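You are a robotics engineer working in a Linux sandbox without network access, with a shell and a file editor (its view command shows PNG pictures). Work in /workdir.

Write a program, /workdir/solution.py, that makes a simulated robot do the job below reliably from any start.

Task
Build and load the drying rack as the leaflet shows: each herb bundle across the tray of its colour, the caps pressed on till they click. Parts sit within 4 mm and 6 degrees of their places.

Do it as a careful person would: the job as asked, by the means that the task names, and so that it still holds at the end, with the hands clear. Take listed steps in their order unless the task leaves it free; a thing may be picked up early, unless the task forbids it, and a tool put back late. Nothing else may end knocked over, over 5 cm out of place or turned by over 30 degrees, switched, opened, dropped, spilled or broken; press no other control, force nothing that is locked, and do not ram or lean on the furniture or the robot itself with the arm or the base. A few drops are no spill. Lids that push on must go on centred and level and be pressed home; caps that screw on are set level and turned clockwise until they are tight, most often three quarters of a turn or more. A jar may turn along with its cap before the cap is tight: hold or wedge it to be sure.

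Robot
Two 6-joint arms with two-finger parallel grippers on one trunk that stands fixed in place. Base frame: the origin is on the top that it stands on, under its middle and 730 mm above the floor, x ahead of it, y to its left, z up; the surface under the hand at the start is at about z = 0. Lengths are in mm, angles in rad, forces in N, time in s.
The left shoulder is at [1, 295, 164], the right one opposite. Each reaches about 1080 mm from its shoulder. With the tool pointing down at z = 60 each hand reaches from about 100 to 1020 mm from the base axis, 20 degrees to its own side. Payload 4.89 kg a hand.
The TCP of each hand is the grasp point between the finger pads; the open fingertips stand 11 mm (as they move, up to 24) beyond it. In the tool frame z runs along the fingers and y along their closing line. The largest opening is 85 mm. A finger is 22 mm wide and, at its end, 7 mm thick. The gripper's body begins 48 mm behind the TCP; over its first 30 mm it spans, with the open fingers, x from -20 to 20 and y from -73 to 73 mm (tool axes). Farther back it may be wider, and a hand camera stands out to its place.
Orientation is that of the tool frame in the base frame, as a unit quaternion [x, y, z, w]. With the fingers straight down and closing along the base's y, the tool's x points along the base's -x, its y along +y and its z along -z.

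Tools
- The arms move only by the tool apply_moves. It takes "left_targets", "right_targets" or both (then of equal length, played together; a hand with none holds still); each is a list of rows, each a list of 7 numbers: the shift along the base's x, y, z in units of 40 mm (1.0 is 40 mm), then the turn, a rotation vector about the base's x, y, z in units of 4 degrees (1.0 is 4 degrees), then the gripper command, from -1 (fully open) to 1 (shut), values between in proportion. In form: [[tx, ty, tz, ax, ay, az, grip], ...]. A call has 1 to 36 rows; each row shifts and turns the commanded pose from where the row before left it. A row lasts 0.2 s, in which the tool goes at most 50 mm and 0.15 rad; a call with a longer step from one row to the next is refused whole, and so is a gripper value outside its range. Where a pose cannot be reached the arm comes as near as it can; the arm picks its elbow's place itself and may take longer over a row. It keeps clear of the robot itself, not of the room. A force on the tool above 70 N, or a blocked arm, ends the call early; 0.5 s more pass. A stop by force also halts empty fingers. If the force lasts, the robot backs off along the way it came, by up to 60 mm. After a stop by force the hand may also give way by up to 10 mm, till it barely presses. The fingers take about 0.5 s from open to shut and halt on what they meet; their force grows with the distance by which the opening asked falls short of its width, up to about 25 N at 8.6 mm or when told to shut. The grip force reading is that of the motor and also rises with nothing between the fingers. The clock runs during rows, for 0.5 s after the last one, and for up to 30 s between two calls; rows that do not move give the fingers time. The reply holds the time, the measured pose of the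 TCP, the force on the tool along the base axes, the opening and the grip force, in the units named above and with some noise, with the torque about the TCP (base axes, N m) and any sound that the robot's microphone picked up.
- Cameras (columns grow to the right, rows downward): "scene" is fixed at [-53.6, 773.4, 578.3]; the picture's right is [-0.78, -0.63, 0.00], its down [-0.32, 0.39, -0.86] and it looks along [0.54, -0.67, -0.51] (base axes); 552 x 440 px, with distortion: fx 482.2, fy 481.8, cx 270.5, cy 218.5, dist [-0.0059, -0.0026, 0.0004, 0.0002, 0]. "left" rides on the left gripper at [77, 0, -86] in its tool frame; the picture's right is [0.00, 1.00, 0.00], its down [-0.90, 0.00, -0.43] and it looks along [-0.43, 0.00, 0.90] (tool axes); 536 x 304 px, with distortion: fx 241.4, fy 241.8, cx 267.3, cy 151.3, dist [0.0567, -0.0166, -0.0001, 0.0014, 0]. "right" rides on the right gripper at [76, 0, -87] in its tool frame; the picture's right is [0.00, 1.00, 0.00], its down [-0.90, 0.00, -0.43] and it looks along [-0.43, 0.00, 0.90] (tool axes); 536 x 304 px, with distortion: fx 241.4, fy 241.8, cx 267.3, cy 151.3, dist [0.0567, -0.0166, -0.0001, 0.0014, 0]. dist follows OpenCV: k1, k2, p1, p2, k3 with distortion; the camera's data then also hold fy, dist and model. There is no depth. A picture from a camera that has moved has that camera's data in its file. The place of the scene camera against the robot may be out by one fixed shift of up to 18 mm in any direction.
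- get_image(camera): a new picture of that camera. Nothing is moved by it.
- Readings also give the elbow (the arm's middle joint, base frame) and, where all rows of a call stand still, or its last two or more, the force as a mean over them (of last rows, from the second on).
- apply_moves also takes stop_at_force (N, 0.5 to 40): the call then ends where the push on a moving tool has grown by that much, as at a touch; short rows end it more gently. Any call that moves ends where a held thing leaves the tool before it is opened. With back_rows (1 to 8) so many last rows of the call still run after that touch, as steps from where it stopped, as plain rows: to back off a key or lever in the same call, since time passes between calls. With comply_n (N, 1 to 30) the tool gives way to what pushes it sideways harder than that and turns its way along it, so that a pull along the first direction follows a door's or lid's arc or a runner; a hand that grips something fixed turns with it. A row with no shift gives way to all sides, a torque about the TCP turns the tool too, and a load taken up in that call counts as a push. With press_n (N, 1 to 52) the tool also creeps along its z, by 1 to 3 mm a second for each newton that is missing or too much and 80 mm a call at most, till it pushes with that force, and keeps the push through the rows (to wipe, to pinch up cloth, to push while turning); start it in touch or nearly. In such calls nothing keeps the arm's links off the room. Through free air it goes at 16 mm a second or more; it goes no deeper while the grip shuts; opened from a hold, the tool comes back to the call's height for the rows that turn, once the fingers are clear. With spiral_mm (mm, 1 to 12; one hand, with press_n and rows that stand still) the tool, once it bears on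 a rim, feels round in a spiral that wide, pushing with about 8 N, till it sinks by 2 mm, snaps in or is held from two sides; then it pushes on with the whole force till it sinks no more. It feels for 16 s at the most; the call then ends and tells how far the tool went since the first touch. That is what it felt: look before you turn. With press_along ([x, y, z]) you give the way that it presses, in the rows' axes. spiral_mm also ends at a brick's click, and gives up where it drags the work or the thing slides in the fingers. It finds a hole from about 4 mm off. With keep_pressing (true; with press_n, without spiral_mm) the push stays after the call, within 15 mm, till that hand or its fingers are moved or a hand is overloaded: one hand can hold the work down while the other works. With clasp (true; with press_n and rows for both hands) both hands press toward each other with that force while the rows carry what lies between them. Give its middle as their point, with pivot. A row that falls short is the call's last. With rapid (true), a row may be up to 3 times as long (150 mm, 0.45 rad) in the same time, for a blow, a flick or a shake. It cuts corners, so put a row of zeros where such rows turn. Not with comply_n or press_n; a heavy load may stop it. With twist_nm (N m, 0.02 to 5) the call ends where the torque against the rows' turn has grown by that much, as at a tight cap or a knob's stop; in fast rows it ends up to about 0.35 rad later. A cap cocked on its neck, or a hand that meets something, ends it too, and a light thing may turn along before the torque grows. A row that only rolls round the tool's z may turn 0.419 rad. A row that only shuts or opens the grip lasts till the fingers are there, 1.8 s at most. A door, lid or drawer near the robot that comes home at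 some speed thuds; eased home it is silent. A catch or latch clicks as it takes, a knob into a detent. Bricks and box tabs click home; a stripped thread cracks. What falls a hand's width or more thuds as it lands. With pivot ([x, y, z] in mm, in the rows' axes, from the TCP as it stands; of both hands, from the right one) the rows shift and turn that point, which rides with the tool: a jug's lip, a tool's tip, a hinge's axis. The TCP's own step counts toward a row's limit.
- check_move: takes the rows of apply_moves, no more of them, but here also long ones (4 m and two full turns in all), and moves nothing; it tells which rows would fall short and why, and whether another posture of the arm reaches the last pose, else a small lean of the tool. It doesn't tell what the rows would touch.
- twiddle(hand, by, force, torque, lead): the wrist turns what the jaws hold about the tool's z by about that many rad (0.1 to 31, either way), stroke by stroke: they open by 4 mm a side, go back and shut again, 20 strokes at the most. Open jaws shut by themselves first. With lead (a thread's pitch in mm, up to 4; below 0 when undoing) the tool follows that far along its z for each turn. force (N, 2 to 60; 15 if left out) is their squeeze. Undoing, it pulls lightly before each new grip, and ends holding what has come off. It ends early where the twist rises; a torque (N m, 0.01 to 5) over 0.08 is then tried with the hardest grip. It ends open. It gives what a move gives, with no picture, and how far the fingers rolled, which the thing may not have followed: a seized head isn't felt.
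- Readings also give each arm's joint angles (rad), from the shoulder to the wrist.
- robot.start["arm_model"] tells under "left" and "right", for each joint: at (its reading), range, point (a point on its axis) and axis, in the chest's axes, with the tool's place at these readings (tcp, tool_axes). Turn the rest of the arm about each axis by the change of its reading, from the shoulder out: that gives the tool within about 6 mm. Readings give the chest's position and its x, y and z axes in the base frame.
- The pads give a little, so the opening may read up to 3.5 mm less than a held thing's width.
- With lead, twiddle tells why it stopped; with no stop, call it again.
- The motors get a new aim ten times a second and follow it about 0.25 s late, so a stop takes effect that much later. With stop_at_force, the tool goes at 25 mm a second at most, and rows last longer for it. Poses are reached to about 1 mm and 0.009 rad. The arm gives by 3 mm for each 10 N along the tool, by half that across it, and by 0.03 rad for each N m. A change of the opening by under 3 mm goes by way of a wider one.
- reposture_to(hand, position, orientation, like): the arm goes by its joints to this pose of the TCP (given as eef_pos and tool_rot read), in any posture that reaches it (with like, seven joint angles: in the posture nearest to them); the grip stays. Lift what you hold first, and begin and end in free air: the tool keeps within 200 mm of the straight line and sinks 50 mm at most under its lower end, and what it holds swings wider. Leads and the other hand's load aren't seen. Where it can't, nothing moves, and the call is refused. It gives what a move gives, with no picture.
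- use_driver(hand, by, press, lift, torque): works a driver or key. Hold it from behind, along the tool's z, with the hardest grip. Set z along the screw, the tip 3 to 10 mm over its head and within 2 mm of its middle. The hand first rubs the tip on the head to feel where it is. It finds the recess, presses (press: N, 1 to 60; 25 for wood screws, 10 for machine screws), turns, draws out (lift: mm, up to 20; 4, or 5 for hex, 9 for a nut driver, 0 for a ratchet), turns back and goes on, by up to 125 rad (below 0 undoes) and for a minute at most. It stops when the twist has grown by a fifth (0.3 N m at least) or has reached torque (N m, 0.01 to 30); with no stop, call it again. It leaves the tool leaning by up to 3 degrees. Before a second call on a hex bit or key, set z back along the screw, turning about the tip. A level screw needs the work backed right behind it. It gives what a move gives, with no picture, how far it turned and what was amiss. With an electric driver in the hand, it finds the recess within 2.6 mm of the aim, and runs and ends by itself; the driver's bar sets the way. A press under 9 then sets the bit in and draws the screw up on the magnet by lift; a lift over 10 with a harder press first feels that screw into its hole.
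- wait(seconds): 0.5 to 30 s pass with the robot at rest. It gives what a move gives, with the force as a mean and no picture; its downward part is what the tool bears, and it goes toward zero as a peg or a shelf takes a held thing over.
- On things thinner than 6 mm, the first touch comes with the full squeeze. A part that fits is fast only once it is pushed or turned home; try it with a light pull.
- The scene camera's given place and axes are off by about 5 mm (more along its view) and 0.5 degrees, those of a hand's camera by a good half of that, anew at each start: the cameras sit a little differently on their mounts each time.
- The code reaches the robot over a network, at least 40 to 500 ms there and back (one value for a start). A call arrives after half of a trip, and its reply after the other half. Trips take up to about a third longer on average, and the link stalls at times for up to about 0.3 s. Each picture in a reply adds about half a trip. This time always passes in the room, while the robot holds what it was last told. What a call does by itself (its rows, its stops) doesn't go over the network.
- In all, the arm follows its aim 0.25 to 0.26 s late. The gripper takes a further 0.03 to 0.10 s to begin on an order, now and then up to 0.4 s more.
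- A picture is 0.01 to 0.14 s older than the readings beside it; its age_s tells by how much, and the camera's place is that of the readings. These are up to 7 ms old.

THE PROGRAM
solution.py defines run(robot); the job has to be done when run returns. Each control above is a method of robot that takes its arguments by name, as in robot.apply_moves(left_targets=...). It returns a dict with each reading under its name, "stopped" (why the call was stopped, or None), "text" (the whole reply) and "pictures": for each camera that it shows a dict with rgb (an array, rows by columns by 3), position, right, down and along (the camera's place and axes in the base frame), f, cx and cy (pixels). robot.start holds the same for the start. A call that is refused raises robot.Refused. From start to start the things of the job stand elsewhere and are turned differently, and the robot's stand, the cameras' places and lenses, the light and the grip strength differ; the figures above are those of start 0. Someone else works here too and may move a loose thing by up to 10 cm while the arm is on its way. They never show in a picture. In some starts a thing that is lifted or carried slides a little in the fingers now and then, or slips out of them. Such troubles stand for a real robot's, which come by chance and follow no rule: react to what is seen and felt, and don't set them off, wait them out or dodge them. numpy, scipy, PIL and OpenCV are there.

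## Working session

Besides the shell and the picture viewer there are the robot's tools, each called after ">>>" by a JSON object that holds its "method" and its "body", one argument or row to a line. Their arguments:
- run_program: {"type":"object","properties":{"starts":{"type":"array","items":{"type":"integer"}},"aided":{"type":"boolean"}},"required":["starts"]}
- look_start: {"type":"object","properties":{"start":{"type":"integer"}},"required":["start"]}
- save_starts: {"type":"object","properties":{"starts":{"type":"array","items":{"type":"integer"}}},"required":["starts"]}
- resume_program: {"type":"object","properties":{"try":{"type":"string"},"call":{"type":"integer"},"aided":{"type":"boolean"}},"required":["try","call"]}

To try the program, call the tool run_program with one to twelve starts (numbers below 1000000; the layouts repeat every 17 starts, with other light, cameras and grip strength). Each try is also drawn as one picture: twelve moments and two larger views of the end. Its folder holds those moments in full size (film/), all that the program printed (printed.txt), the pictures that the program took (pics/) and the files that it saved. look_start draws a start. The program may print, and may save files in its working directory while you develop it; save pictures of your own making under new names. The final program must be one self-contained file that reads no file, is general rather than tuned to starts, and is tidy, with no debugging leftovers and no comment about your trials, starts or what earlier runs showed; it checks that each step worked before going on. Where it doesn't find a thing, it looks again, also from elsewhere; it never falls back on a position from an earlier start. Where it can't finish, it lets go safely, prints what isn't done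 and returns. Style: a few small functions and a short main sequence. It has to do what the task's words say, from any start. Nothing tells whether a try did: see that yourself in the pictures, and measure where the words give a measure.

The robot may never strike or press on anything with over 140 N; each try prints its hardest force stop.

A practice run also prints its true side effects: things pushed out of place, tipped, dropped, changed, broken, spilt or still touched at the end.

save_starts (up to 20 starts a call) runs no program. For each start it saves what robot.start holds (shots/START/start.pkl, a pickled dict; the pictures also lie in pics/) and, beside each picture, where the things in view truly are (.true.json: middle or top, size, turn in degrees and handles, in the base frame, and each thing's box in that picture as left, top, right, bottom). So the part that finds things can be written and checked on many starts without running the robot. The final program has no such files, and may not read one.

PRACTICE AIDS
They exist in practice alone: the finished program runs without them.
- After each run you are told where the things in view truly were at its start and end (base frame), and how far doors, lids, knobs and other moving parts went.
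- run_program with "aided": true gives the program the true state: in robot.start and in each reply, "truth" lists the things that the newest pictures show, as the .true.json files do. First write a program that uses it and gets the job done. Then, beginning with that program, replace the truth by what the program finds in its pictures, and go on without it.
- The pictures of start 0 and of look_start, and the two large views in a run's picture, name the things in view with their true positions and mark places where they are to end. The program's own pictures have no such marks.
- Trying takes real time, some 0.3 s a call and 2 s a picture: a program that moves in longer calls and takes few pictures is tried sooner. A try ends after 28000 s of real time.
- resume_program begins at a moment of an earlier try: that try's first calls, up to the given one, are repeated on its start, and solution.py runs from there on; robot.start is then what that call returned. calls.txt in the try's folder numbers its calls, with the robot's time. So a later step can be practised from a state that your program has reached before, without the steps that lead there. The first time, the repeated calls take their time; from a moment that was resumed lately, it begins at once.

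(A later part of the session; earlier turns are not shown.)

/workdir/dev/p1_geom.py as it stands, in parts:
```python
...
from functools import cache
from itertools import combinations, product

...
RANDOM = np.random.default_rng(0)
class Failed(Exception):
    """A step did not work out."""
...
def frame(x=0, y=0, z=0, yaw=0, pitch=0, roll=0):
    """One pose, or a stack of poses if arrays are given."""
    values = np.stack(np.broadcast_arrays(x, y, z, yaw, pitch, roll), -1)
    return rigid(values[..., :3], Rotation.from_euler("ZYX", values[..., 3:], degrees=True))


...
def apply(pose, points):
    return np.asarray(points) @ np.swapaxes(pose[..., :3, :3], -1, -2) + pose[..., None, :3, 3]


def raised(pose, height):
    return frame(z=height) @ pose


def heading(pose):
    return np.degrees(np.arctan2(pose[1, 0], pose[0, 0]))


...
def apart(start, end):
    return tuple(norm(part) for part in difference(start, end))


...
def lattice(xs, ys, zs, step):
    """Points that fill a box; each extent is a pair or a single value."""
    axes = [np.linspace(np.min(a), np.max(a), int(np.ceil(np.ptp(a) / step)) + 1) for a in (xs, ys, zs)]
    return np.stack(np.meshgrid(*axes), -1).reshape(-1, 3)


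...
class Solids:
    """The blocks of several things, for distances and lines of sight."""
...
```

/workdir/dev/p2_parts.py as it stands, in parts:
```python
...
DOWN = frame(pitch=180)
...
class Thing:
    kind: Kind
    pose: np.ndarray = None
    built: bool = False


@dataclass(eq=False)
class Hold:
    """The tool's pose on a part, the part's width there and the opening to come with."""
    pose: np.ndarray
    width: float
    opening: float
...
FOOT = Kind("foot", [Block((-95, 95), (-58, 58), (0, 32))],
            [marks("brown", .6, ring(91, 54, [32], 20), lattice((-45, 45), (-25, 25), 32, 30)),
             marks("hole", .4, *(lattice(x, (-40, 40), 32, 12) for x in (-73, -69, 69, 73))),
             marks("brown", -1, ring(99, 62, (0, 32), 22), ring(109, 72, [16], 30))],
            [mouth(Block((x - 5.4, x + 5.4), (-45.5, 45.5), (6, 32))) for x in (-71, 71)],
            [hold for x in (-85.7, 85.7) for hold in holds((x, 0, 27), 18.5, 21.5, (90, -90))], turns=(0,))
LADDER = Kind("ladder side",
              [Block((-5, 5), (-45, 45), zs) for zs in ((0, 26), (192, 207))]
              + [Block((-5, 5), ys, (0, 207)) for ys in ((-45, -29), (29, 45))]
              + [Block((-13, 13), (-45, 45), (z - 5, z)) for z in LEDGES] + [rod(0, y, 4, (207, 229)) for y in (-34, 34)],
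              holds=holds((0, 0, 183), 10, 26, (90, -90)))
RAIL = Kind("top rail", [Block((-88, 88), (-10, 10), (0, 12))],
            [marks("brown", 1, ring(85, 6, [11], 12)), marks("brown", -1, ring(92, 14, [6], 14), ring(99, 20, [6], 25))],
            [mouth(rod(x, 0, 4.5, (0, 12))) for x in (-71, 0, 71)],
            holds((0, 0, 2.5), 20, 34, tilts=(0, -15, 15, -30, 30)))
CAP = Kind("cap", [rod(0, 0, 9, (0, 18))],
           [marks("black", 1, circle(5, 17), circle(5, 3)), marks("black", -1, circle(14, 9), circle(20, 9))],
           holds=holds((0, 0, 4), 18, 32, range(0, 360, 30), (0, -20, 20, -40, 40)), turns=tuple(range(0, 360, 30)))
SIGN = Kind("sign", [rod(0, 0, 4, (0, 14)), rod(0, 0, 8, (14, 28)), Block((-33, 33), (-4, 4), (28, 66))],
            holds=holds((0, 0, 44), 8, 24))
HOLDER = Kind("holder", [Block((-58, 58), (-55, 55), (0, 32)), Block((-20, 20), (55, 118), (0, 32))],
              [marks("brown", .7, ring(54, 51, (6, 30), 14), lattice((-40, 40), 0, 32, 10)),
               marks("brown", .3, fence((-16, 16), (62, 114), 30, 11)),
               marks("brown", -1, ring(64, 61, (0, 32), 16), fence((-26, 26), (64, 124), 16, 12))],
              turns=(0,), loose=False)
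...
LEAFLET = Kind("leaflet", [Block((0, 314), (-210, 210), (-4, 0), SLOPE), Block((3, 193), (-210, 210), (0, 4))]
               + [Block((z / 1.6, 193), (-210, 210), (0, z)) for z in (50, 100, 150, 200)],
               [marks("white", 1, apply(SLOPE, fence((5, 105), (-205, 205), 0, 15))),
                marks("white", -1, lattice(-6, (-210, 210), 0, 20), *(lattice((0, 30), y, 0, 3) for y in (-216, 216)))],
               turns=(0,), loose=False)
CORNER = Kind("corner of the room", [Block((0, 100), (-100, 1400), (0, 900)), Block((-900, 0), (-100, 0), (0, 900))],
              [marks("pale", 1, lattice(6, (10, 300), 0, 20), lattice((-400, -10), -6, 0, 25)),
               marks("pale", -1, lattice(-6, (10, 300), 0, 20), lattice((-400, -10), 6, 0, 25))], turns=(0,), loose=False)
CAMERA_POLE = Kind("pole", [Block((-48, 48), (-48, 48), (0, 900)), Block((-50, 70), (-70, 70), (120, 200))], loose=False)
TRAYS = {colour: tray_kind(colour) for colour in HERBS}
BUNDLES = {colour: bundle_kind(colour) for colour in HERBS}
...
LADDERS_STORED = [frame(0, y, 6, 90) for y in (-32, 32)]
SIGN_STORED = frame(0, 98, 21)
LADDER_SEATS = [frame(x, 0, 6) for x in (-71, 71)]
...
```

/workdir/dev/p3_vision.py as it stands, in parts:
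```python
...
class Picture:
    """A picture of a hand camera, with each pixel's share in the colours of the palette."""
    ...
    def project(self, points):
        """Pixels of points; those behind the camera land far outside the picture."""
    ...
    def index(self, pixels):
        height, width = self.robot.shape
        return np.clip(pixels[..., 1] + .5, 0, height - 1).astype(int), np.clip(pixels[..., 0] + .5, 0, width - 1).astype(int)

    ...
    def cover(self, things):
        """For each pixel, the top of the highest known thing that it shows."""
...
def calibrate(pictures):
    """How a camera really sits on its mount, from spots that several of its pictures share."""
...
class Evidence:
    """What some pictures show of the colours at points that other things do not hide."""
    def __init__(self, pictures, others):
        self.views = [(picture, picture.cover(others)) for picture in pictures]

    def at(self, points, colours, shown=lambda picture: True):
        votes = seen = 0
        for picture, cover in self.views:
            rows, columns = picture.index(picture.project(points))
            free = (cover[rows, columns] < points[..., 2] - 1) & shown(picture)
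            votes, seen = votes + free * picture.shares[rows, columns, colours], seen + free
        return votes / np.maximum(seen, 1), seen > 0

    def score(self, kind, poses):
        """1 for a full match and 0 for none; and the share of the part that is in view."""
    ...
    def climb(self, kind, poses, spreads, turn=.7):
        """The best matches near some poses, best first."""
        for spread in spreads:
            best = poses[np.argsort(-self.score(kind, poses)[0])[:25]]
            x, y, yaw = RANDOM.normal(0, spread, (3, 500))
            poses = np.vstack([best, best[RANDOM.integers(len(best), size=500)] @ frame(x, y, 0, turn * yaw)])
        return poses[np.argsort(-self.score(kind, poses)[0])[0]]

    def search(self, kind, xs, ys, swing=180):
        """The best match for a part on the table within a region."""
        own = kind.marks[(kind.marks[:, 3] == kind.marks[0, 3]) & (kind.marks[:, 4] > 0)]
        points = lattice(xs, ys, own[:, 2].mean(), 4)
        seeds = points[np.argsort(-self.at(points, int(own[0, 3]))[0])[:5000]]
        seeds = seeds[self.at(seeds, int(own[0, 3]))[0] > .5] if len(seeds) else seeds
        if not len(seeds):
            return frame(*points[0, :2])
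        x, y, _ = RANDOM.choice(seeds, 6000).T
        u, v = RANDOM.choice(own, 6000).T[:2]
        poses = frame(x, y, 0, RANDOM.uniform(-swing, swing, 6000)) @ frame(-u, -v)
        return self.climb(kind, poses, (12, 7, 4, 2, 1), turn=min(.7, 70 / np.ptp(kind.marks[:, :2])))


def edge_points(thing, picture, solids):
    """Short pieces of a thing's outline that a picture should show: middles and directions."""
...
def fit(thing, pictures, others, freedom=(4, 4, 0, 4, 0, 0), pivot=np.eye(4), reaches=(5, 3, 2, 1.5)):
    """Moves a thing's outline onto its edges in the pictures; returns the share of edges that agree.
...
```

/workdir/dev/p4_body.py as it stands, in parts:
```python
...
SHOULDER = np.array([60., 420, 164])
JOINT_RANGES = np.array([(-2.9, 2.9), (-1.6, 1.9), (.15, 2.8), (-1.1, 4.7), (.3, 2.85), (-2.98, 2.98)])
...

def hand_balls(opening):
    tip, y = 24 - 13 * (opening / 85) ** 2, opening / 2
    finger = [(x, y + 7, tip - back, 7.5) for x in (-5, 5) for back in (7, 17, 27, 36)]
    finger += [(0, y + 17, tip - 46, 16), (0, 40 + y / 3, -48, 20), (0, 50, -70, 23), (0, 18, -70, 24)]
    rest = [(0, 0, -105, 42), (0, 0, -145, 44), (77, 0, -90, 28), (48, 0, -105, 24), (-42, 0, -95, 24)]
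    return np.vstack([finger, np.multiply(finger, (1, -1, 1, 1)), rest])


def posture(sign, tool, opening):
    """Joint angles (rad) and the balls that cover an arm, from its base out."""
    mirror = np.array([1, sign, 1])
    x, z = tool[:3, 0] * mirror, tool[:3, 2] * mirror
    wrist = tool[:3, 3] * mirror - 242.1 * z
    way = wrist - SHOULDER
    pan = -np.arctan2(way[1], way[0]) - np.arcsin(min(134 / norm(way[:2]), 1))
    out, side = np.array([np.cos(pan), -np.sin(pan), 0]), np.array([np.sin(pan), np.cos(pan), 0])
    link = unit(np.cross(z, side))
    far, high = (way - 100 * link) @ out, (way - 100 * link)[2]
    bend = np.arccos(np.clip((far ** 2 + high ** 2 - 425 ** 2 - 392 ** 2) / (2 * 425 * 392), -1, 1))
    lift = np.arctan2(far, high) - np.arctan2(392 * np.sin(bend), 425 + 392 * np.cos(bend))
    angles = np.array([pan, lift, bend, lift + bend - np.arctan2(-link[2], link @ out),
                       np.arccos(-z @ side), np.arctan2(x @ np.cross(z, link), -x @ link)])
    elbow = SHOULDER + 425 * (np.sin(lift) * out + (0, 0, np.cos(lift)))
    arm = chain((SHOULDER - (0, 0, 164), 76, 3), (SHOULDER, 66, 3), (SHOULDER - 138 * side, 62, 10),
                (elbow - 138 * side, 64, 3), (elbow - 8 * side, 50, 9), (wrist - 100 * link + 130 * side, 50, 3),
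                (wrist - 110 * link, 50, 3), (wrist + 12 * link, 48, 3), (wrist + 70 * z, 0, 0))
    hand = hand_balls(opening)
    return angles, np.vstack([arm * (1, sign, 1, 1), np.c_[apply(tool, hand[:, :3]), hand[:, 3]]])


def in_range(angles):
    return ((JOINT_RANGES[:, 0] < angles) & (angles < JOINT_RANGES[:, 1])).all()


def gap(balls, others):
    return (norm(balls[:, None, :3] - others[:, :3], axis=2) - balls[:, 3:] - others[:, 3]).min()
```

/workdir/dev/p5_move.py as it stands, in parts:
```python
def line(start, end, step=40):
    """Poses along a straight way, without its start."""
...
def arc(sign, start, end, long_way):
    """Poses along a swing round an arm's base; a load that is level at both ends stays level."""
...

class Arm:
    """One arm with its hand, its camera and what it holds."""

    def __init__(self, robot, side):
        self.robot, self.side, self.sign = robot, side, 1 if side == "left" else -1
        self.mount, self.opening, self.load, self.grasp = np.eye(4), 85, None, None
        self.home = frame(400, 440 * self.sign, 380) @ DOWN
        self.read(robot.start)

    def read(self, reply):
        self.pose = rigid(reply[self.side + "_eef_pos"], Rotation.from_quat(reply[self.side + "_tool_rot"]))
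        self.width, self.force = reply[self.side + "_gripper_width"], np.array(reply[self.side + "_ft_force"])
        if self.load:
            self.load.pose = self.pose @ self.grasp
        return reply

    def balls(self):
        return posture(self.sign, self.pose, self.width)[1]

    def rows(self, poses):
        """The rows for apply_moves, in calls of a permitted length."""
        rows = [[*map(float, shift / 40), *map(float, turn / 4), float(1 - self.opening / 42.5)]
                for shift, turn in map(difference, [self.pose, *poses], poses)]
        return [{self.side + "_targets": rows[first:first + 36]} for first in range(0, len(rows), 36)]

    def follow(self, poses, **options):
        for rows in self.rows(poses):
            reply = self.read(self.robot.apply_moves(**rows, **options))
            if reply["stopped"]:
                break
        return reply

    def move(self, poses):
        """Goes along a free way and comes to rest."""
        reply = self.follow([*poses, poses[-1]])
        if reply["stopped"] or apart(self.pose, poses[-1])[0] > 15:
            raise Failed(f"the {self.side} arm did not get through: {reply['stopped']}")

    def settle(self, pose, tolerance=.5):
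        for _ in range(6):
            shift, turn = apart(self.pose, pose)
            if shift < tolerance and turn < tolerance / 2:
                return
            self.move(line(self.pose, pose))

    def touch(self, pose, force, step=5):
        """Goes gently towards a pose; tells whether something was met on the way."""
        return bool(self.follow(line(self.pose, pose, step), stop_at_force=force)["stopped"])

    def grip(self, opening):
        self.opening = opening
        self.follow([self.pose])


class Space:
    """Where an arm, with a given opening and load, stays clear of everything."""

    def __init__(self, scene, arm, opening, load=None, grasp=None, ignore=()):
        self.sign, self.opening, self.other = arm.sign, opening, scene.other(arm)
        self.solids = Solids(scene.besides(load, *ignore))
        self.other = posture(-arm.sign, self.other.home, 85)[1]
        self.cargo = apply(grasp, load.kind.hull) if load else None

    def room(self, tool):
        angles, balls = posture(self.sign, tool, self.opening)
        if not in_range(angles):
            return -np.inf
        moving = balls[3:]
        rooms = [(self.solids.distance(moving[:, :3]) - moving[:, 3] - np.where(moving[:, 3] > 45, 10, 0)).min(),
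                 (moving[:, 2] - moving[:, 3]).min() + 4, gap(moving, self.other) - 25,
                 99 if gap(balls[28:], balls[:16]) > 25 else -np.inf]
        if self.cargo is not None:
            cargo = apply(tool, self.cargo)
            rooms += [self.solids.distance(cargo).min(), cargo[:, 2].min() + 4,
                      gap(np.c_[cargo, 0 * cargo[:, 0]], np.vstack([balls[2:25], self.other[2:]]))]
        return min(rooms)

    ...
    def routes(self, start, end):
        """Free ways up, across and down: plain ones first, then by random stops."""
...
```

```bash
cd /workdir/dev; python3 - <<'E'
s=open('p4_body.py').read()
s=s.replace('''    """Joint angles (rad) and the balls that cover an arm, from its base out."""''','''    """How far (rad) an arm stays within its joints' ranges, and the balls that cover it from its base out."""''')
s=s.replace('''    elbow = SHOULDER''','''    slack = min(*(angles - JOINT_RANGES[:, 0]), *(JOINT_RANGES[:, 1] - angles), norm(way[:2]) / 140 - 1)
    elbow = SHOULDER''')
s=s.replace("return angles, np.vstack","return slack, np.vstack")
s=s.replace('''def in_range(angles):
    return ((JOINT_RANGES[:, 0] < angles) & (angles < JOINT_RANGES[:, 1])).all()


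''','')
s=s.replace("def hand_balls","@cache\ndef hand_balls").replace("hand = hand_balls(opening)","hand = hand_balls(round(opening))")
open('p4_body.py','w').write(s)
s=open('p5_move.py').read()
s=s.replace('''    def __init__(self, scene, arm, opening, load=None, grasp=None, ignore=()):
        self.sign, self.opening, self.other = arm.sign, opening, scene.other(arm)
        self.solids = Solids(scene.besides(load, *ignore))
        self.other = posture(-arm.sign, self.other.home, 85)[1]
''','''    def __init__(self, arm, opening, things, other=None, load=None, grasp=None):
        self.sign, self.opening, self.solids = arm.sign, opening, Solids(things)
        self.other = other.balls() if other else posture(-arm.sign, home(-arm.sign), 85)[1]
''')
s=s.replace('''        angles, balls = posture(self.sign, tool, self.opening)
        if not in_range(angles):
            return -np.inf''','''        slack, balls = posture(self.sign, tool, self.opening)
        if slack < 0 or gap(balls[28:], balls[:16]) < 25:
            return -np.inf''')
s=s.replace('''gap(moving, self.other) - 25,
                 99 if gap(balls[28:], balls[:16]) > 25 else -np.inf]''','gap(moving, self.other) - 25]')
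s=s.replace('''        self.home = frame(400, 440 * self.sign, 380) @ DOWN
''','')
s=s.replace('''class Arm:''','''def home(sign):
    return frame(400, 440 * sign, 380) @ DOWN


def viewpoint(target, distance, yaw, slant):
    """The tool's pose from which its camera looks at a point, slanting from the vertical by so much."""
    return frame(*target, yaw, -slant) @ frame(z=distance) @ DOWN @ inv(frame(77, 0, -86, pitch=-25.5))


class Arm:''')
open('p5_move.py','w').write(s)
s=open('p3_vision.py').read()
s=s.replace('''        self.views = [(picture, picture.cover(others)) for picture in pictures]
''','''        self.views = [(picture, picture.cover(others)) for picture in pictures]
        self.others = others
''')
s=s.replace('''        seeds = points[np.argsort(-self.at(points, int(own[0, 3]))[0])[:5000]]
        seeds = seeds[self.at(seeds, int(own[0, 3]))[0] > .5] if len(seeds) else seeds
        if not len(seeds):
            return frame(*points[0, :2])
''','''        seeds = points[self.at(points, int(own[0, 3]))[0] > .5]
        for other in self.others:
            seeds = seeds[~other.covers(seeds, 5)]
        if not len(seeds):
            return frame(*points[0, :2])
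''')
open('p3_vision.py','w').write(s)
s=open('p2_parts.py').read()
s=s.replace('''    built: bool = False

''','''    built: bool = False

    def covers(self, points, margin):
        """Which points lie over or under one of its blocks."""
        local = apply(self.kind.solids.inverse @ inv(self.pose), points)
        return (abs(local) < self.kind.solids.half + margin)[..., :2].all(2).any(0)

''',1)
open('p2_parts.py','w').write(s)
E
cat > p6_scene.py <<'E'
# ---------------------------------------------------------------- the scene

class Scene:
    """The arms, and what is known of the things on the table."""

    def __init__(self, robot):
        self.robot, self.arms = robot, [Arm(robot, "right"), Arm(robot, "left")]
        kinds = [CORNER, LEAFLET, *TRAYS.values(), *BUNDLES.values(), FOOT, RAIL, RAIL, HOLDER, *[CAP] * 4]
        self.things = [Thing(CAMERA_POLE, np.eye(4)), *map(Thing, kinds)]
        self.corner, self.foot = self.the(CORNER), self.the(FOOT)

    def the(self, kind):
        return next(thing for thing in self.things if thing.kind is kind and not thing.built)

    def besides(self, *things):
        return [thing for thing in self.things if thing.pose is not None and thing not in things]

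    def other(self, arm):
        return self.arms[self.arms.index(arm) - 1]

    def table(self):
        x, y = self.corner.pose[:2, 3]
        return (40, x - 8), (y + 8, y + 1192)

    def travel(self, arm, goal):
        space = Space(arm, arm.opening, self.besides(arm.load), self.other(arm), arm.load, arm.grasp)
        for route in islice(space.routes(arm.pose, goal), 6):
            outline = route[::-(len(route) // 36 + 1)][::-1]
            if "fall short" not in self.robot.check_move(**arm.rows(outline)[0])["text"]:
                return arm.move(route)
        raise Failed(f"the {arm.side} arm has no free way")

    def park(self, arm):
        if apart(arm.pose, home(arm.sign))[0] > 15:
            self.travel(arm, home(arm.sign))

    def go(self, arm, goal):
        self.park(self.other(arm))
        self.travel(arm, goal)

    def picture(self, arm):
        reply = arm.read(self.robot.get_image(camera=arm.side))
        return Picture(reply["pictures"][arm.side], arm, np.vstack([each.balls() for each in self.arms]))

    def view(self, arm, pose):
        self.go(arm, pose)
        return self.picture(arm)

    def overview(self, arm, swing=0):
        """Pictures of one arm's half of the table from above."""
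        stations = ((500, 400, 0), (380, 430, -80), (420, 200, -80), (280, 120, -150))
        return [self.view(arm, viewpoint((x, y * arm.sign, 0), 450, (yaw + swing) * arm.sign, 0)) for x, y, yaw in stations]

    def viewpoints(self, arm, target, distance, slants):
        """Free places all round a point from which an arm's camera sees it."""
        space = Space(arm, 85, self.besides())
        for yaw in range(-150, 210, 30):
            poses = (viewpoint(target, distance + more, yaw * arm.sign, slant) for more in (0, 60) for slant in slants)
            yield from islice((pose for pose in poses if space.room(pose) > 20), 1)

    def find(self, thing, pictures, region):
        """Searches the pictures for a thing on the table; tells whether it was found."""
        evidence = Evidence(pictures, self.besides(thing))
        pose = evidence.search(thing.kind, *region)
        (score,), (seen,) = evidence.score(thing.kind, pose[None])
        if score < .45 or seen < .6:
            return False
        thing.pose = pose
        if thing.kind not in BUNDLES.values():
            fit(thing, pictures, self.besides(thing), reaches=(4, 3, 2, 1.5))
        return True

    def find_furniture(self, pictures):
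        x, y, _ = lattice((650, 850), (-850, -450), 0, 6).T
        self.corner.pose = Evidence(pictures, self.besides()).climb(CORNER, frame(x, y), (4, 2, 1), turn=.1)
        x, y, _ = apply(self.corner.pose, lattice((-330, -150), (250, 950), 0, 8)).T
        guesses = frame(x, y, 0, RANDOM.uniform(-10, 10, len(x)))
        self.the(LEAFLET).pose = Evidence(pictures, self.besides()).climb(LEAFLET, guesses, (12, 7, 4, 2, 1), turn=.3)

    def survey(self):
        for arm in self.arms:
            arm.move(line(arm.pose, raised(arm.pose, 380 - arm.pose[2, 3])))
        taken = {arm: self.overview(arm) for arm in self.arms}
        pictures = sum(taken.values(), [])
        for arm in self.arms:
            arm.mount = calibrate(taken[arm])
        self.find_furniture(pictures)
        for thing in self.things[3:]:
            if self.find(thing, pictures, self.table()) and thing.kind is HOLDER:
                self.things += [Thing(LADDER, thing.pose @ place) for place in LADDERS_STORED]
                self.things += [Thing(SIGN, thing.pose @ SIGN_STORED)]
        for arm in self.arms[::-1]:
            round_foot = list(self.viewpoints(arm, self.foot.pose[:3, 3], 230, (30, 15, 0)))
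            taken[arm] += [self.view(arm, round_foot[i]) for i in np.linspace(0, len(round_foot) - 1, 4).round().astype(int)]
            arm.mount = calibrate(taken[arm])
        pictures = sum(taken.values(), [])
        for thing in self.besides(*self.things[:3]):
            if thing.kind not in (*BUNDLES.values(), LADDER, SIGN):
                fit(thing, pictures, self.besides(thing), reaches=(3, 2, 1.5))
        return pictures


E
sed -i 's/from itertools import combinations, product/from itertools import combinations, islice, product/' p1_geom.py
cat > hook.py <<'E'

# ======== development hook
import pickle, time, traceback
np.set_printoptions(precision=1, suppress=True, linewidth=200)
LOG = open('log.txt', 'w')
STATE = {'truth': None, 'calls': 0, 'n': 0, 'clock': 0}
def log(*a):
    print(f"[{STATE['calls']} {STATE['clock']:.0f}s]", *a, file=LOG, flush=True)
def vals(pose):
    return np.r_[pose[:3, 3], Rotation.from_matrix(pose[:3, :3]).as_euler('ZYX', degrees=True)].round(1)
class Spy:
    def __init__(s, robot): s.robot, s.start, s.Refused = robot, robot.start, robot.Refused
    def __getattr__(s, name):
        def call(**kw):
            r = getattr(s.robot, name)(**kw); STATE['calls'] += 1; STATE['clock'] = r.get('clock', STATE['clock'])
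            if r.get('truth'): STATE['truth'] = r['truth']
            STATE['reply'] = r
            extra = [l for l in r['text'].split('\n') if not l.startswith(('left_', 'right_', 'clock', 'chest', 'left joints', 'right joints'))]
            if name == 'apply_moves' and (extra or r['stopped']): log('   reply:', ' | '.join(extra)[:400], '| stopped:', r['stopped'])
            if name == 'check_move' and 'fall short' in r['text']: log('   check:', r['text'][:200])
            return r
        return call
def truth_of(thing):
    names = {'foot': 'rack foot', 'cap': 'dowel cap', 'sign': 'drying sign'}
    n = names.get(thing.kind.name, thing.kind.name.replace(' tray', ' drying tray'))
    mid = apply(thing.pose, [thing.kind.extent.mean(1) * (1, 'tray' not in n, 1)])[0]
    c = [u for u in STATE['truth'] or [] if u['name'] == n]
    if not c: return ''
    u = min(c, key=lambda u: norm(mid - u['centre']))
    per = 360 if 'tray' in n else 180
    return f"err {mid - u['centre']} yaw {(heading(thing.pose) - u['yaw'] + per / 2) % per - per / 2:.1f} truetilt {u['tilt']}"
def overlay(p, things, f=2, others=()):
    im = cv2.resize(p.rgb[..., ::-1], None, fx=f, fy=f, interpolation=cv2.INTER_CUBIC); S = Solids([*things, *others])
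    for t in things:
        if t.kind is CORNER: continue
        m, s = edge_points(t, p, S)
        for a, b in zip(p.project(apply(t.pose, m - s * .2)), p.project(apply(t.pose, m + s * .2))):
            if abs(a).max() < 1000 and abs(b).max() < 1000:
                cv2.line(im, tuple((((a + .5) * f - .5) * 16).astype(int)), tuple((((b + .5) * f - .5) * 16).astype(int)), (255, 255, 0), 1, cv2.LINE_AA, 4)
    return im
def dump(name, scene, p, things=None):
    STATE['n'] += 1; name = f"d{STATE['n']:03d}_{name}"
    cv2.imwrite(name + '.jpg', overlay(p, things or scene.besides(), others=scene.besides()), [1, 88])
    pickle.dump(dict(rgb=p.rgb, given=p.given, focus=p.focus, centre=p.centre, dist=p.dist, robot=p.robot > 0, tool=p.tool, mount=p.arm.mount, side=p.arm.side,
        things=[(t.kind.name, t.pose, t.built) for t in scene.things], truth=STATE['truth']), open(name + '.pkl', 'wb'))
    return name
E
cat > exp1.py <<'E'
def run(robot):
    robot = Spy(robot); scene = Scene(robot); t0 = time.time()
    try:
        P = scene.survey()
        for a in scene.arms: log(a.side, 'mount', vals(a.mount))
        for t in scene.things: log(t.kind.name, None if t.pose is None else vals(t.pose), '' if t.pose is None else truth_of(t))
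        for p in P[4:8] + P[12:]: dump('survey', scene, p)
        log('cpu', time.time() - t0)
        arm = scene.arms[1]; lad = scene.the(LADDER); foot = scene.foot
        hold = min(LADDER.holds, key=lambda h: (lad.pose @ h.pose)[0, 0])
        take = lad.pose @ hold.pose
        p = scene.view(arm, raised(take, 70)); dump('hover', scene, p)
        q = fit(lad, [p], scene.besides(lad), (1, 1, 0, 1, 0, 0)); log('fit', q, vals(lad.pose), truth_of(lad))
        take = lad.pose @ hold.pose
        arm.grip(hold.opening); arm.settle(raised(take, 30), 1); arm.touch(take, 6); arm.settle(take, 1)
        dump('at', scene, scene.picture(arm))
        arm.grip(0); log('width', arm.width, arm.force)
        arm.load, arm.grasp = lad, inv(arm.pose) @ lad.pose
        arm.move(line(arm.pose, raised(arm.pose, 60), 15)); log('lifted', arm.force, arm.read(robot.wait(seconds=1))['left_mean force'])
        seat = min((foot.pose @ s @ frame(yaw=y) for s in LADDER_SEATS[1:] for y in (0, 180)), key=lambda s: apart(s, lad.pose)[1])
        local = inv(foot.pose) @ seat
        scene.go(arm, raised(seat, 60) @ inv(arm.grasp)); arm.settle(raised(seat, 34) @ inv(arm.grasp))
        p = scene.picture(arm); dump('over', scene, p)
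        q = fit(foot, [p], scene.besides(foot), (2, 2, 0, 2, 0, 0)); log('foot', q, vals(foot.pose), truth_of(foot))
        log('grasp', vals(inv(arm.grasp)))
        q = fit(lad, [p], scene.besides(lad), (2, .3, 2, .3, 2, .3), arm.grasp @ np.eye(4) if False else inv(arm.grasp)); arm.grasp = inv(arm.pose) @ lad.pose
        log('grasp', q, vals(inv(arm.grasp)), truth_of(lad)); dump('over_fit', scene, p)
        def probe(dx, dy, yaw=0):
            goal = foot.pose @ local @ frame(dx, dy, 0, yaw)
            arm.settle(raised(goal, 30) @ inv(arm.grasp), .4); a = vals(inv(foot.pose @ local) @ lad.pose)
            hit = arm.touch(raised(goal, 16) @ inv(arm.grasp), 3, 2)
            log('probe', dx, dy, yaw, 'from', a, 'hit' if hit else 'IN', vals(inv(foot.pose @ local) @ lad.pose), arm.force, arm.width)
            arm.move(line(arm.pose, raised(arm.pose, 32 - (inv(foot.pose @ local) @ lad.pose)[2, 3])))
        for dx in (0, .5, -.5, 1, -1, 1.5, -1.5, 2, -2, 3, -3): probe(dx, 0)
        for dy in (1, -1, 2, -2, 3, -3): probe(0, dy)
        for yaw in (1, -1, 2): probe(0, 0, yaw)
        p = scene.picture(arm); dump('after', scene, p); log(truth_of(foot), truth_of(lad))
        arm.settle(raised(foot.pose @ local @ frame(2, 1), 29) @ inv(arm.grasp), .4)
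        r = arm.follow([arm.pose] * 10, press_n=15, spiral_mm=4); log('spiral', vals(inv(foot.pose @ local) @ lad.pose), arm.force)
        p = scene.picture(arm); dump('seated', scene, p); log(truth_of(foot), truth_of(lad))
        r = arm.follow([arm.pose] * 10, press_n=20); log('press', vals(inv(foot.pose @ local) @ lad.pose), arm.force)
        hit = arm.touch(raised(arm.pose, 6), 3, 1); log('pull', hit, vals(inv(foot.pose @ local) @ lad.pose), arm.force)
        p = scene.picture(arm); log(truth_of(foot), truth_of(lad))
        arm.touch(raised(arm.pose, -10), 5, 1)
        arm.load = None; arm.grip(hold.opening); arm.move(line(arm.pose, raised(arm.pose, 70))); arm.grip(85)
        p = scene.picture(arm); dump('released', scene, p); log(truth_of(foot), truth_of(lad))
    except Exception:
        log(traceback.format_exc())
E
cat > build.sh <<'E'
#!/bin/bash
cd /workdir/dev
cat p[1-9]_*.py "$@" > ../solution.py
python3 -m py_compile ../solution.py && wc -l ../solution.py
E
chmod +x build.sh; sed -i '1i # ---------------------------------------------------------------- moving\n' p5_move.py; for f in p1_geom p2_parts p3_vision p4_body; do python3 - $f <<'E'
import sys
f=sys.argv[1]+'.py'; s=open(f).read().rstrip('\n')+'\n\n\n'; open(f,'w').write(s)
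E
done; ./build.sh hook.py exp1.py; cd /tmp; python3 - <<'E'
exec(open('/workdir/solution.py').read())
print(vals(viewpoint((500,-400,0),450,0,0)), viewpoint((500,-400,0),450,0,0)[:3,2])
a=frame(300,200,100,20)@DOWN; b=frame(500,-100,300,-120,10)@DOWN
for lw in (0,1):
    P=arc(1,a,b,lw); print(len(P),apart(P[-1],b),np.max([apart(p,q) for p,q in zip([a]+P,P)],0))
E
```

```text
870 ../solution.py
[ 532.5 -400.   339.2  180.   -25.5  180. ] [-0.4  0.  -0.9]
22 (np.float64(1.9691137908567693e-13), np.float64(2.2402671442512477e-15)) [18.9  6.4]
33 (np.float64(1.9691137908567693e-13), np.float64(1.1354596516427766e-14)) [12.6  6.7]
```

>>> {"method": "run_program", "body": {
  "starts": [4],
  "aided": true
}}

```text
start 4: the program ran to its end; ended at 10 s after 7 calls; force stops 0; side effects: none; picture: runs/009_start4/film.png
truly, at the start (base frame, mm): rack foot middle [397.0, 29.0, 16.0], turned -87.0 degrees; ladder side middle [438.0, 237.0, 121.0], turned -90.0 degrees; top rail middle [489.0, 348.0, 6.0], turned 4.0 degrees; ladder side middle [438.0, 173.0, 121.0], turned -90.0 degrees; top rail middle [473.0, 454.0, 6.0], turned -134.0 degrees; green drying tray middle [148.0, -208.0, 12.0], turned 41.0 degrees; mint bundle middle [537.0, -257.0, 9.0], turned -176.0 degrees; yellow drying tray middle [275.0, 438.0, 12.0], turned 134.0 degrees; chamomile bundle middle [479.0, -160.0, 9.0], turned -100.0 degrees; red drying tray middle [215.0, -426.0, 12.0], turned 132.0 degrees; rose bundle middle [224.0, -65.0, 9.0], turned -12.0 degrees; purple drying tray middle [169.0, 157.0, 12.0], turned -43.0 degrees; lavender bundle middle [323.0, -181.0, 9.0], turned 80.0 degrees; drying sign middle [438.0, 303.0, 54.0], turned 0.0 degrees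; dowel cap middle [613.0, -284.0, 9.0], turned -6.0 degrees; dowel cap middle [518.0, -351.0, 9.0], turned 50.0 degrees
truly, at the end (base frame, mm): rack foot middle [397.0, 29.0, 16.0], turned -87.0 degrees; ladder side middle [438.0, 237.0, 121.0], turned -90.0 degrees; top rail middle [489.0, 348.0, 6.0], turned 4.0 degrees; ladder side middle [438.0, 173.0, 121.0], turned -90.0 degrees; top rail middle [473.0, 454.0, 6.0], turned -134.0 degrees; green drying tray middle [148.0, -208.0, 12.0], turned 41.0 degrees; mint bundle middle [537.0, -257.0, 9.0], turned -176.0 degrees; yellow drying tray middle [275.0, 438.0, 12.0], turned 134.0 degrees; chamomile bundle middle [479.0, -160.0, 9.0], turned -100.0 degrees; red drying tray middle [215.0, -426.0, 12.0], turned 132.0 degrees; rose bundle middle [224.0, -65.0, 9.0], turned -12.0 degrees; purple drying tray middle [169.0, 157.0, 12.0], turned -43.0 degrees; lavender bundle middle [323.0, -181.0, 9.0], turned 80.0 degrees; drying sign middle [438.0, 303.0, 54.0], turned 0.0 degrees; dowel cap middle [613.0, -284.0, 9.0], turned -6.0 degrees; dowel cap middle [518.0, -351.0, 9.0], turned 50.0 degrees
```

```bash
cd /workdir; cat runs/009_start4/log.txt
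```

```text
[7 9s] Traceback (most recent call last):
  File "solution.py", line 826, in run
    P = scene.survey()
  File "solution.py", line 757, in survey
    taken = {arm: self.overview(arm) for arm in self.arms}
                  ~~~~~~~~~~~~~^^^^^
  File "solution.py", line 726, in overview
    return [self.view(arm, viewpoint((x, y * arm.sign, 0), 450, (yaw + swing) * arm.sign, 0)) for x, y, yaw in stations]
            ~~~~~~~~~^^^^^^^^^^^^^^^^^^^^^^^^^^^^^^^^^^^^^^^^^^^^^^^^^^^^^^^^^^^^^^^^^^^^^^^^
  File "solution.py", line 721, in view
    return self.picture(arm)
           ~~~~~~~~~~~~^^^^^
  File "solution.py", line 716, in picture
    reply = arm.read(self.robot.get_image(camera=arm.side))
  File "solution.py", line 590, in read
    self.pose = rigid(reply[self.side + "_eef_pos"], Rotation.from_quat(reply[self.side + "_tool_rot"]))
                      ~~~~~^^^^^^^^^^^^^^^^^^^^^^^^
KeyError: 'right_eef_pos'
```

```bash
cd /workdir/dev; sed -i 's/reply = arm.read(self.robot.get_image(camera=arm.side))/reply = self.robot.get_image(camera=arm.side)/' p6_scene.py; ./build.sh hook.py exp1.py
```

```text
870 ../solution.py
```

>>> {"method": "run_program", "body": {
  "starts": [4],
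  "aided": true
}}

```text
start 4: the program ran to its end; ended at 358 s after 253 calls; force stops 0; side effects: none; picture: runs/010_start4/film.png
truly, at the start (base frame, mm): rack foot middle [397.0, 29.0, 16.0], turned -87.0 degrees; ladder side middle [438.0, 237.0, 121.0], turned -90.0 degrees; top rail middle [489.0, 348.0, 6.0], turned 4.0 degrees; ladder side middle [438.0, 173.0, 121.0], turned -90.0 degrees; top rail middle [473.0, 454.0, 6.0], turned -134.0 degrees; green drying tray middle [148.0, -208.0, 12.0], turned 41.0 degrees; mint bundle middle [537.0, -257.0, 9.0], turned -176.0 degrees; yellow drying tray middle [275.0, 438.0, 12.0], turned 134.0 degrees; chamomile bundle middle [479.0, -160.0, 9.0], turned -100.0 degrees; red drying tray middle [215.0, -426.0, 12.0], turned 132.0 degrees; rose bundle middle [224.0, -65.0, 9.0], turned -12.0 degrees; purple drying tray middle [169.0, 157.0, 12.0], turned -43.0 degrees; lavender bundle middle [323.0, -181.0, 9.0], turned 80.0 degrees; drying sign middle [438.0, 303.0, 54.0], turned 0.0 degrees; dowel cap middle [613.0, -284.0, 9.0], turned -6.0 degrees; dowel cap middle [518.0, -351.0, 9.0], turned 50.0 degrees
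truly, at the end (base frame, mm): rack foot middle [397.0, 29.0, 16.0], turned -87.0 degrees; ladder side middle [438.0, 237.0, 121.0], turned -90.0 degrees; top rail middle [489.0, 348.0, 6.0], turned 4.0 degrees; ladder side middle [408.0, -18.0, 45.0], turned 40.0 degrees; top rail middle [473.0, 454.0, 6.0], turned -134.0 degrees; green drying tray middle [148.0, -208.0, 12.0], turned 41.0 degrees; mint bundle middle [537.0, -257.0, 9.0], turned -176.0 degrees; yellow drying tray middle [275.0, 438.0, 12.0], turned 134.0 degrees; chamomile bundle middle [479.0, -160.0, 9.0], turned -100.0 degrees; red drying tray middle [215.0, -426.0, 12.0], turned 132.0 degrees; lavender bundle middle [323.0, -181.0, 9.0], turned 80.0 degrees; drying sign middle [438.0, 303.0, 54.0], turned 0.0 degrees; dowel cap middle [613.0, -284.0, 9.0], turned -6.0 degrees; dowel cap middle [518.0, -351.0, 9.0], turned 50.0 degrees; dowel cap middle [428.0, -114.0, 9.0], turned -102.0 degrees; dowel cap middle [565.0, -459.0, 9.0], turned -17.0 degrees
```

```bash
cd /workdir; cat runs/010_start4/log.txt | cut -c1-260
```

```text
[58 111s] right mount [ 0.9  2.9 -2.3  0.   0.1  0. ]
[58 111s] left mount [-0.3  1.6  0.6  0.  -0.1 -0.1]
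[58 111s] pole [0. 0. 0. 0. 0. 0.] 
[58 111s] corner of the room [ 751.  -597.1    0.     0.2    0.     0. ] 
[58 111s] leaflet [536.5   5.4   0.   -0.2   0.    0. ] 
[58 111s] green tray [ 148.8 -207.9    0.    41.8    0.     0. ] err [0.8 0.1 0. ] yaw 0.8 truetilt 0
[58 111s] yellow tray [274.9 437.9   0.  134.6   0.    0. ] err [-0.1 -0.1 -0. ] yaw 0.6 truetilt 0
[58 111s] red tray [ 215.8 -425.9    0.   131.8    0.     0. ] err [ 0.8  0.1 -0. ] yaw -0.2 truetilt 0
[58 111s] purple tray [169.4 157.1   0.  -42.1   0.    0. ] err [0.4 0.1 0. ] yaw 0.9 truetilt 0
[58 111s] mint bundle [ 538.9 -256.7    0.  -179.1    0.     0. ] err [ 1.9  0.3 -0.5] yaw -3.1 truetilt 0
[58 111s] chamomile bundle [ 481.4 -160.4    0.  -102.6    0.     0. ] err [ 2.4 -0.4 -0.5] yaw -2.6 truetilt 0
[58 111s] rose bundle [229.4 -66.5   0.  165.6   0.    0. ] err [ 5.4 -1.5 -0.5] yaw -2.4 truetilt 0
[58 111s] lavender bundle [ 322.9 -181.2    0.    81.1    0.     0. ] err [-0.1 -0.2 -0.5] yaw 1.1 truetilt 0
[58 111s] foot [397.5  28.8   0.   93.4   0.    0. ] err [ 0.5 -0.2 -0. ] yaw 0.4 truetilt 0
[58 111s] top rail [ 489.4  348.6    0.  -175.7    0.     0. ] err [ 0.4  0.6 -0. ] yaw 0.3 truetilt 0
[58 111s] top rail [ 473.   454.3    0.  -133.6    0.     0. ] err [ 0.   0.3 -0. ] yaw 0.4 truetilt 0
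[58 111s] holder [438.2 205.    0.    0.    0.    0. ] 
[58 111s] cap [ 613.5 -283.3    0.   130.1    0.     0. ] err [ 185.5 -169.3    0. ] yaw 52.1 truetilt 0
[58 111s] cap [ 565.6 -458.8    0.   152.4    0.     0. ] err [ 137.6 -344.8   -0. ] yaw 74.4 truetilt 0
[58 111s] cap [ 518.7 -351.     0.     2.     0.     0. ] err [  90.7 -237.    -0. ] yaw -76.0 truetilt 0
[58 111s] cap [ 428.2 -113.9    0.   -79.7    0.     0. ] err [ 0.2  0.1 -0. ] yaw 22.3 truetilt 0
[58 111s] ladder side [438.1 173.4   6.   89.8   0.    0. ] err [ 0.1  0.4 -0.5] yaw -0.2 truetilt 0
[58 111s] ladder side [438.4 237.4   6.   89.8   0.    0. ] err [ 0.4  0.4 -0.5] yaw -0.2 truetilt 0
[58 111s] sign [438.6 303.4  21.   -0.2   0.    0. ] err [0.6 0.4 0. ] yaw -0.2 truetilt 0
[58 111s] cpu 173.5980818271637
[63 126s] fit 0.61870283044525 [438.4 172.8   6.   90.    0.    0. ] err [ 0.4 -0.2 -0.5] yaw 0.0 truetilt 0
[69 134s] width 10.0 [ 0.1 -0.5 -0.1]
[71 137s] lifted [-0.5  0.  -0.1] [0.11, 0.04, -0.44]
[80 145s] foot 0.8317146199093173 [397.8  28.8   0.   93.    0.    0. ] err [ 0.8 -0.2 -0. ] yaw 0.0 truetilt 0
[80 145s] grasp [ -0.2   0.5 207.   90.2  -0.1 179.7]
[80 145s] grasp 0.7231855348355247 [ -0.1   1.2 208.5  90.1   0.1 179.8] err [ 0.5 -0.3 -1.6] yaw 0.3 truetilt 0
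[87 154s] probe 0 0 0 from [ 0.4  0.4 29.1 -0.   0.1  0.2] IN [-0.4  0.5 16.2 -0.  -0.   0.2] [-0.1 -0.3 -0.7] 9.7
[95 163s]    reply: stopped in row 5 (left hand): the force on the tool changed by as much as was asked; the commanded pose now lies on the row's line, as far along as the tool got | stopped: stopped in row 5 (left hand): the force on the tool changed by as mu
[95 163s] probe 0.5 0 0 from [-0.1  1.  29.6 -0.   0.1  0.2] hit [ 0.5 -0.1 24.2  0.4 -0.2 -0.1] [-0.4  0.3 -0.9] 9.7
[103 172s]    reply: stopped in row 5 (left hand): the force on the tool changed by as much as was asked; the commanded pose now lies on the row's line, as far along as the tool got | stopped: stopped in row 5 (left hand): the force on the tool changed by as m
[103 172s] probe -0.5 0 0 from [-1.1 -1.7 30.3 -0.2  0.1 -0.5] hit [-1.7 -1.3 24.3 -0.4  0.1 -0.2] [-0.4 -0.3  0.6] 9.7
[111 181s]    reply: stopped in row 4 (left hand): the force on the tool changed by as much as was asked; the commanded pose now lies on the row's line, as far along as the tool got | stopped: stopped in row 4 (left hand): the force on the tool changed by as m
[111 181s] probe 1 0 0 from [ 1.7 -0.  29.9 -0.2 -0.3 -0.2] hit [ 1.6 -0.6 24.8 -0.2 -0.3 -0.2] [ 0.  -0.6  0.3] 9.7
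[119 191s] probe -1 0 0 from [-1.  -0.3 30.5  0.3 -0.3 -0.2] IN [-0.7  1.  16.   0.3  0.1  0.4] [ 0.1 -0.3  0. ] 9.7
[127 200s]    reply: stopped in row 4 (left hand): the force on the tool changed by as much as was asked; the commanded pose now lies on the row's line, as far along as the tool got | stopped: stopped in row 4 (left hand): the force on the tool changed by as m
[127 200s] probe 1.5 0 0 from [ 1.4 -0.4 29.6  0.2 -0.  -0.1] hit [ 1.9 -0.7 24.6  0.2 -0.   0.1] [-0.3 -0.1 -0.1] 9.7
[135 209s]    reply: stopped in row 6 (left hand): the force on the tool changed by as much as was asked; the commanded pose now lies on the row's line, as far along as the tool got | stopped: stopped in row 6 (left hand): the force on the tool changed by as m
[135 209s] probe -1.5 0 0 from [-1.3 -0.6 29.6 -0.  -0.1 -0.2] hit [-1.8 -0.8 23.  -0.  -0.1 -0.2] [ 0.3 -0.4 -0.3] 9.7
[143 218s]    reply: stopped in row 4 (left hand): the force on the tool changed by as much as was asked; the commanded pose now lies on the row's line, as far along as the tool got | stopped: stopped in row 4 (left hand): the force on the tool changed by as m
[143 218s] probe 2 0 0 from [ 0.9  1.8 29.1 -0.   0.2  0.4] hit [ 0.8  1.6 24.7 -0.   0.2  0.3] [-0.8 -0.1 -0.9] 9.7
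[151 228s] probe -2 0 0 from [-2.6  0.4 29.8 -0.2  0.1  0.2] IN [-0.9  0.  16.3  0.2 -0.2 -0.1] [-0.3  0.7 -0.2] 9.7
[159 237s]    reply: stopped in row 5 (left hand): the force on the tool changed by as much as was asked; the commanded pose now lies on the row's line, as far along as the tool got | stopped: stopped in row 5 (left hand): the force on the tool changed by as m
[159 237s] probe 3 0 0 from [ 3.5  2.1 30.1  0.2 -0.   0.4] hit [ 3.2  0.2 24.7  0.2 -0.   0.3] [-0.2  0.5  0.2] 9.7
[167 246s]    reply: stopped in row 5 (left hand): the force on the tool changed by as much as was asked; the commanded pose now lies on the row's line, as far along as the tool got | stopped: stopped in row 5 (left hand): the force on the tool changed by as m
[167 246s] probe -3 0 0 from [-3.  -0.6 29.5  0.2  0.1 -0.3] hit [-2.7 -0.6 24.8 -0.2 -0.   0.1] [ 0.4 -0.1  0.1] 9.7
[175 255s] probe 0 1 0 from [-0.7  0.8 30.  -0.2 -0.   0.1] IN [-0.8  0.3 16.5  0.2  0.3 -0.2] [ 0.6 -1.2 -0.6] 9.7
[183 264s] probe 0 -1 0 from [-0.3  0.3 29.8  0.2  0.1  0.3] IN [ 0.4 -0.9 16.2  0.2 -0.3 -0.1] [-0.4  0.4 -1.2] 9.9
[191 273s]    reply: stopped in row 5 (left hand): the force on the tool changed by as much as was asked; the commanded pose now lies on the row's line, as far along as the tool got | stopped: stopped in row 5 (left hand): the force on the tool changed by as m
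[191 273s] probe 0 2 0 from [ 0.7  0.6 30.2 -0.4 -0.1 -0.2] hit [-0.   2.  24.1  0.2  0.1  0.2] [-0.3 -0.4 -0.6] 9.7
[199 282s]    reply: stopped in row 5 (left hand): the force on the tool changed by as much as was asked; the commanded pose now lies on the row's line, as far along as the tool got | stopped: stopped in row 5 (left hand): the force on the tool changed by as m
[199 282s] probe 0 -2 0 from [-0.5 -1.7 30.4  0.1  0.1  0.2] hit [-0.8 -2.6 25.   0.1  0.1  0.1] [0.7 0.1 0.7] 9.7
[207 291s]    reply: stopped in row 4 (left hand): the force on the tool changed by as much as was asked; the commanded pose now lies on the row's line, as far along as the tool got | stopped: stopped in row 4 (left hand): the force on the tool changed by as m
[207 291s] probe 0 3 0 from [ 0.2  3.4 29.9  0.1  0.1  0.2] hit [-0.2  3.6 24.5  0.1  0.1  0.2] [ 0.3 -0.2 -0.2] 9.7
[215 300s]    reply: stopped in row 5 (left hand): the force on the tool changed by as much as was asked; the commanded pose now lies on the row's line, as far along as the tool got | stopped: stopped in row 5 (left hand): the force on the tool changed by as m
[215 300s] probe 0 -3 0 from [ 0.8 -3.6 30.1  0.1 -0.3 -0.3] hit [ 0.7 -4.3 24.8  0.1 -0.1 -0.2] [-0.2  0.4 -0.4] 9.7
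[222 309s] probe 0 0 1 from [-0.5  0.5 30.2  1.   0.1  0.2] IN [ 0.1 -1.4 15.4  0.8 -0.  -0.2] [-1.  -0.5 -0.5] 10.1
[230 318s]    reply: stopped in row 5 (left hand): the force on the tool changed by as much as was asked; the commanded pose now lies on the row's line, as far along as the tool got | stopped: stopped in row 5 (left hand): the force on the tool changed by as m
[230 318s] probe 0 0 -1 from [ 1.7 -0.3 30.3 -1.2 -0.5  0.1] hit [ 1.2 -1.3 24.7 -1.2 -0.4 -0.1] [-0.2  0.3 -0.5] 9.4
[238 327s]    reply: stopped in row 4 (left hand): the force on the tool changed by as much as was asked; the commanded pose now lies on the row's line, as far along as the tool got | stopped: stopped in row 4 (left hand): the force on the tool changed by as m
[238 327s] probe 0 0 2 from [ 0.3 -0.9 29.7  1.8 -0.1 -0.3] hit [ 0.7 -0.8 24.7  1.8 -0.1 -0.3] [ 0.3  0.  -1. ] 9.4
[240 328s] err [ 0.8 -0.2 -0. ] yaw 0.0 truetilt 0 err [ 0.8  0.2 -1.7] yaw -0.1 truetilt 0
[244 349s]    reply: the left tool went since the first touch: [-0.9, 3.1, -0.8] | stopped: None
[244 349s] spiral [ 3.9  3.8 23.7  2.4  0.3  0.5] [ 0.  -0.8  5.5]
[245 349s] err [ 0.8 -0.2 -0. ] yaw 0.0 truetilt 0 err [-1.   0.1 -2.8] yaw -0.6 truetilt 1
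[246 352s] press [ 3.6  0.3 23.   2.4  0.2 -0.2] [ 1.6 -0.5 19.9]
[247 353s]    reply: stopped in row 2 (left hand): the force on the tool changed by as much as was asked; the commanded pose now lies on the row's line, as far along as the tool got | stopped: stopped in row 2 (left hand): the force on the tool changed by as m
[247 353s] pull True [ 4.2  1.  23.2  2.4  0.3 -0.2] [-0.2  0.2  2. ]
[248 353s] err [ 0.8 -0.2 -0. ] yaw 0.0 truetilt 0 err [ 1.4  0.5 -3.3] yaw -0.6 truetilt 0
[249 354s]    reply: stopped in row 3 (left hand): the force on the tool changed by as much as was asked; the commanded pose now lies on the row's line, as far along as the tool got | stopped: stopped in row 3 (left hand): the force on the tool changed by as m
[253 358s] err [ 0.8 -0.2 -0. ] yaw 0.0 truetilt 0 err [ -46.1 -132.    22.7] yaw 5.4 truetilt 0
```

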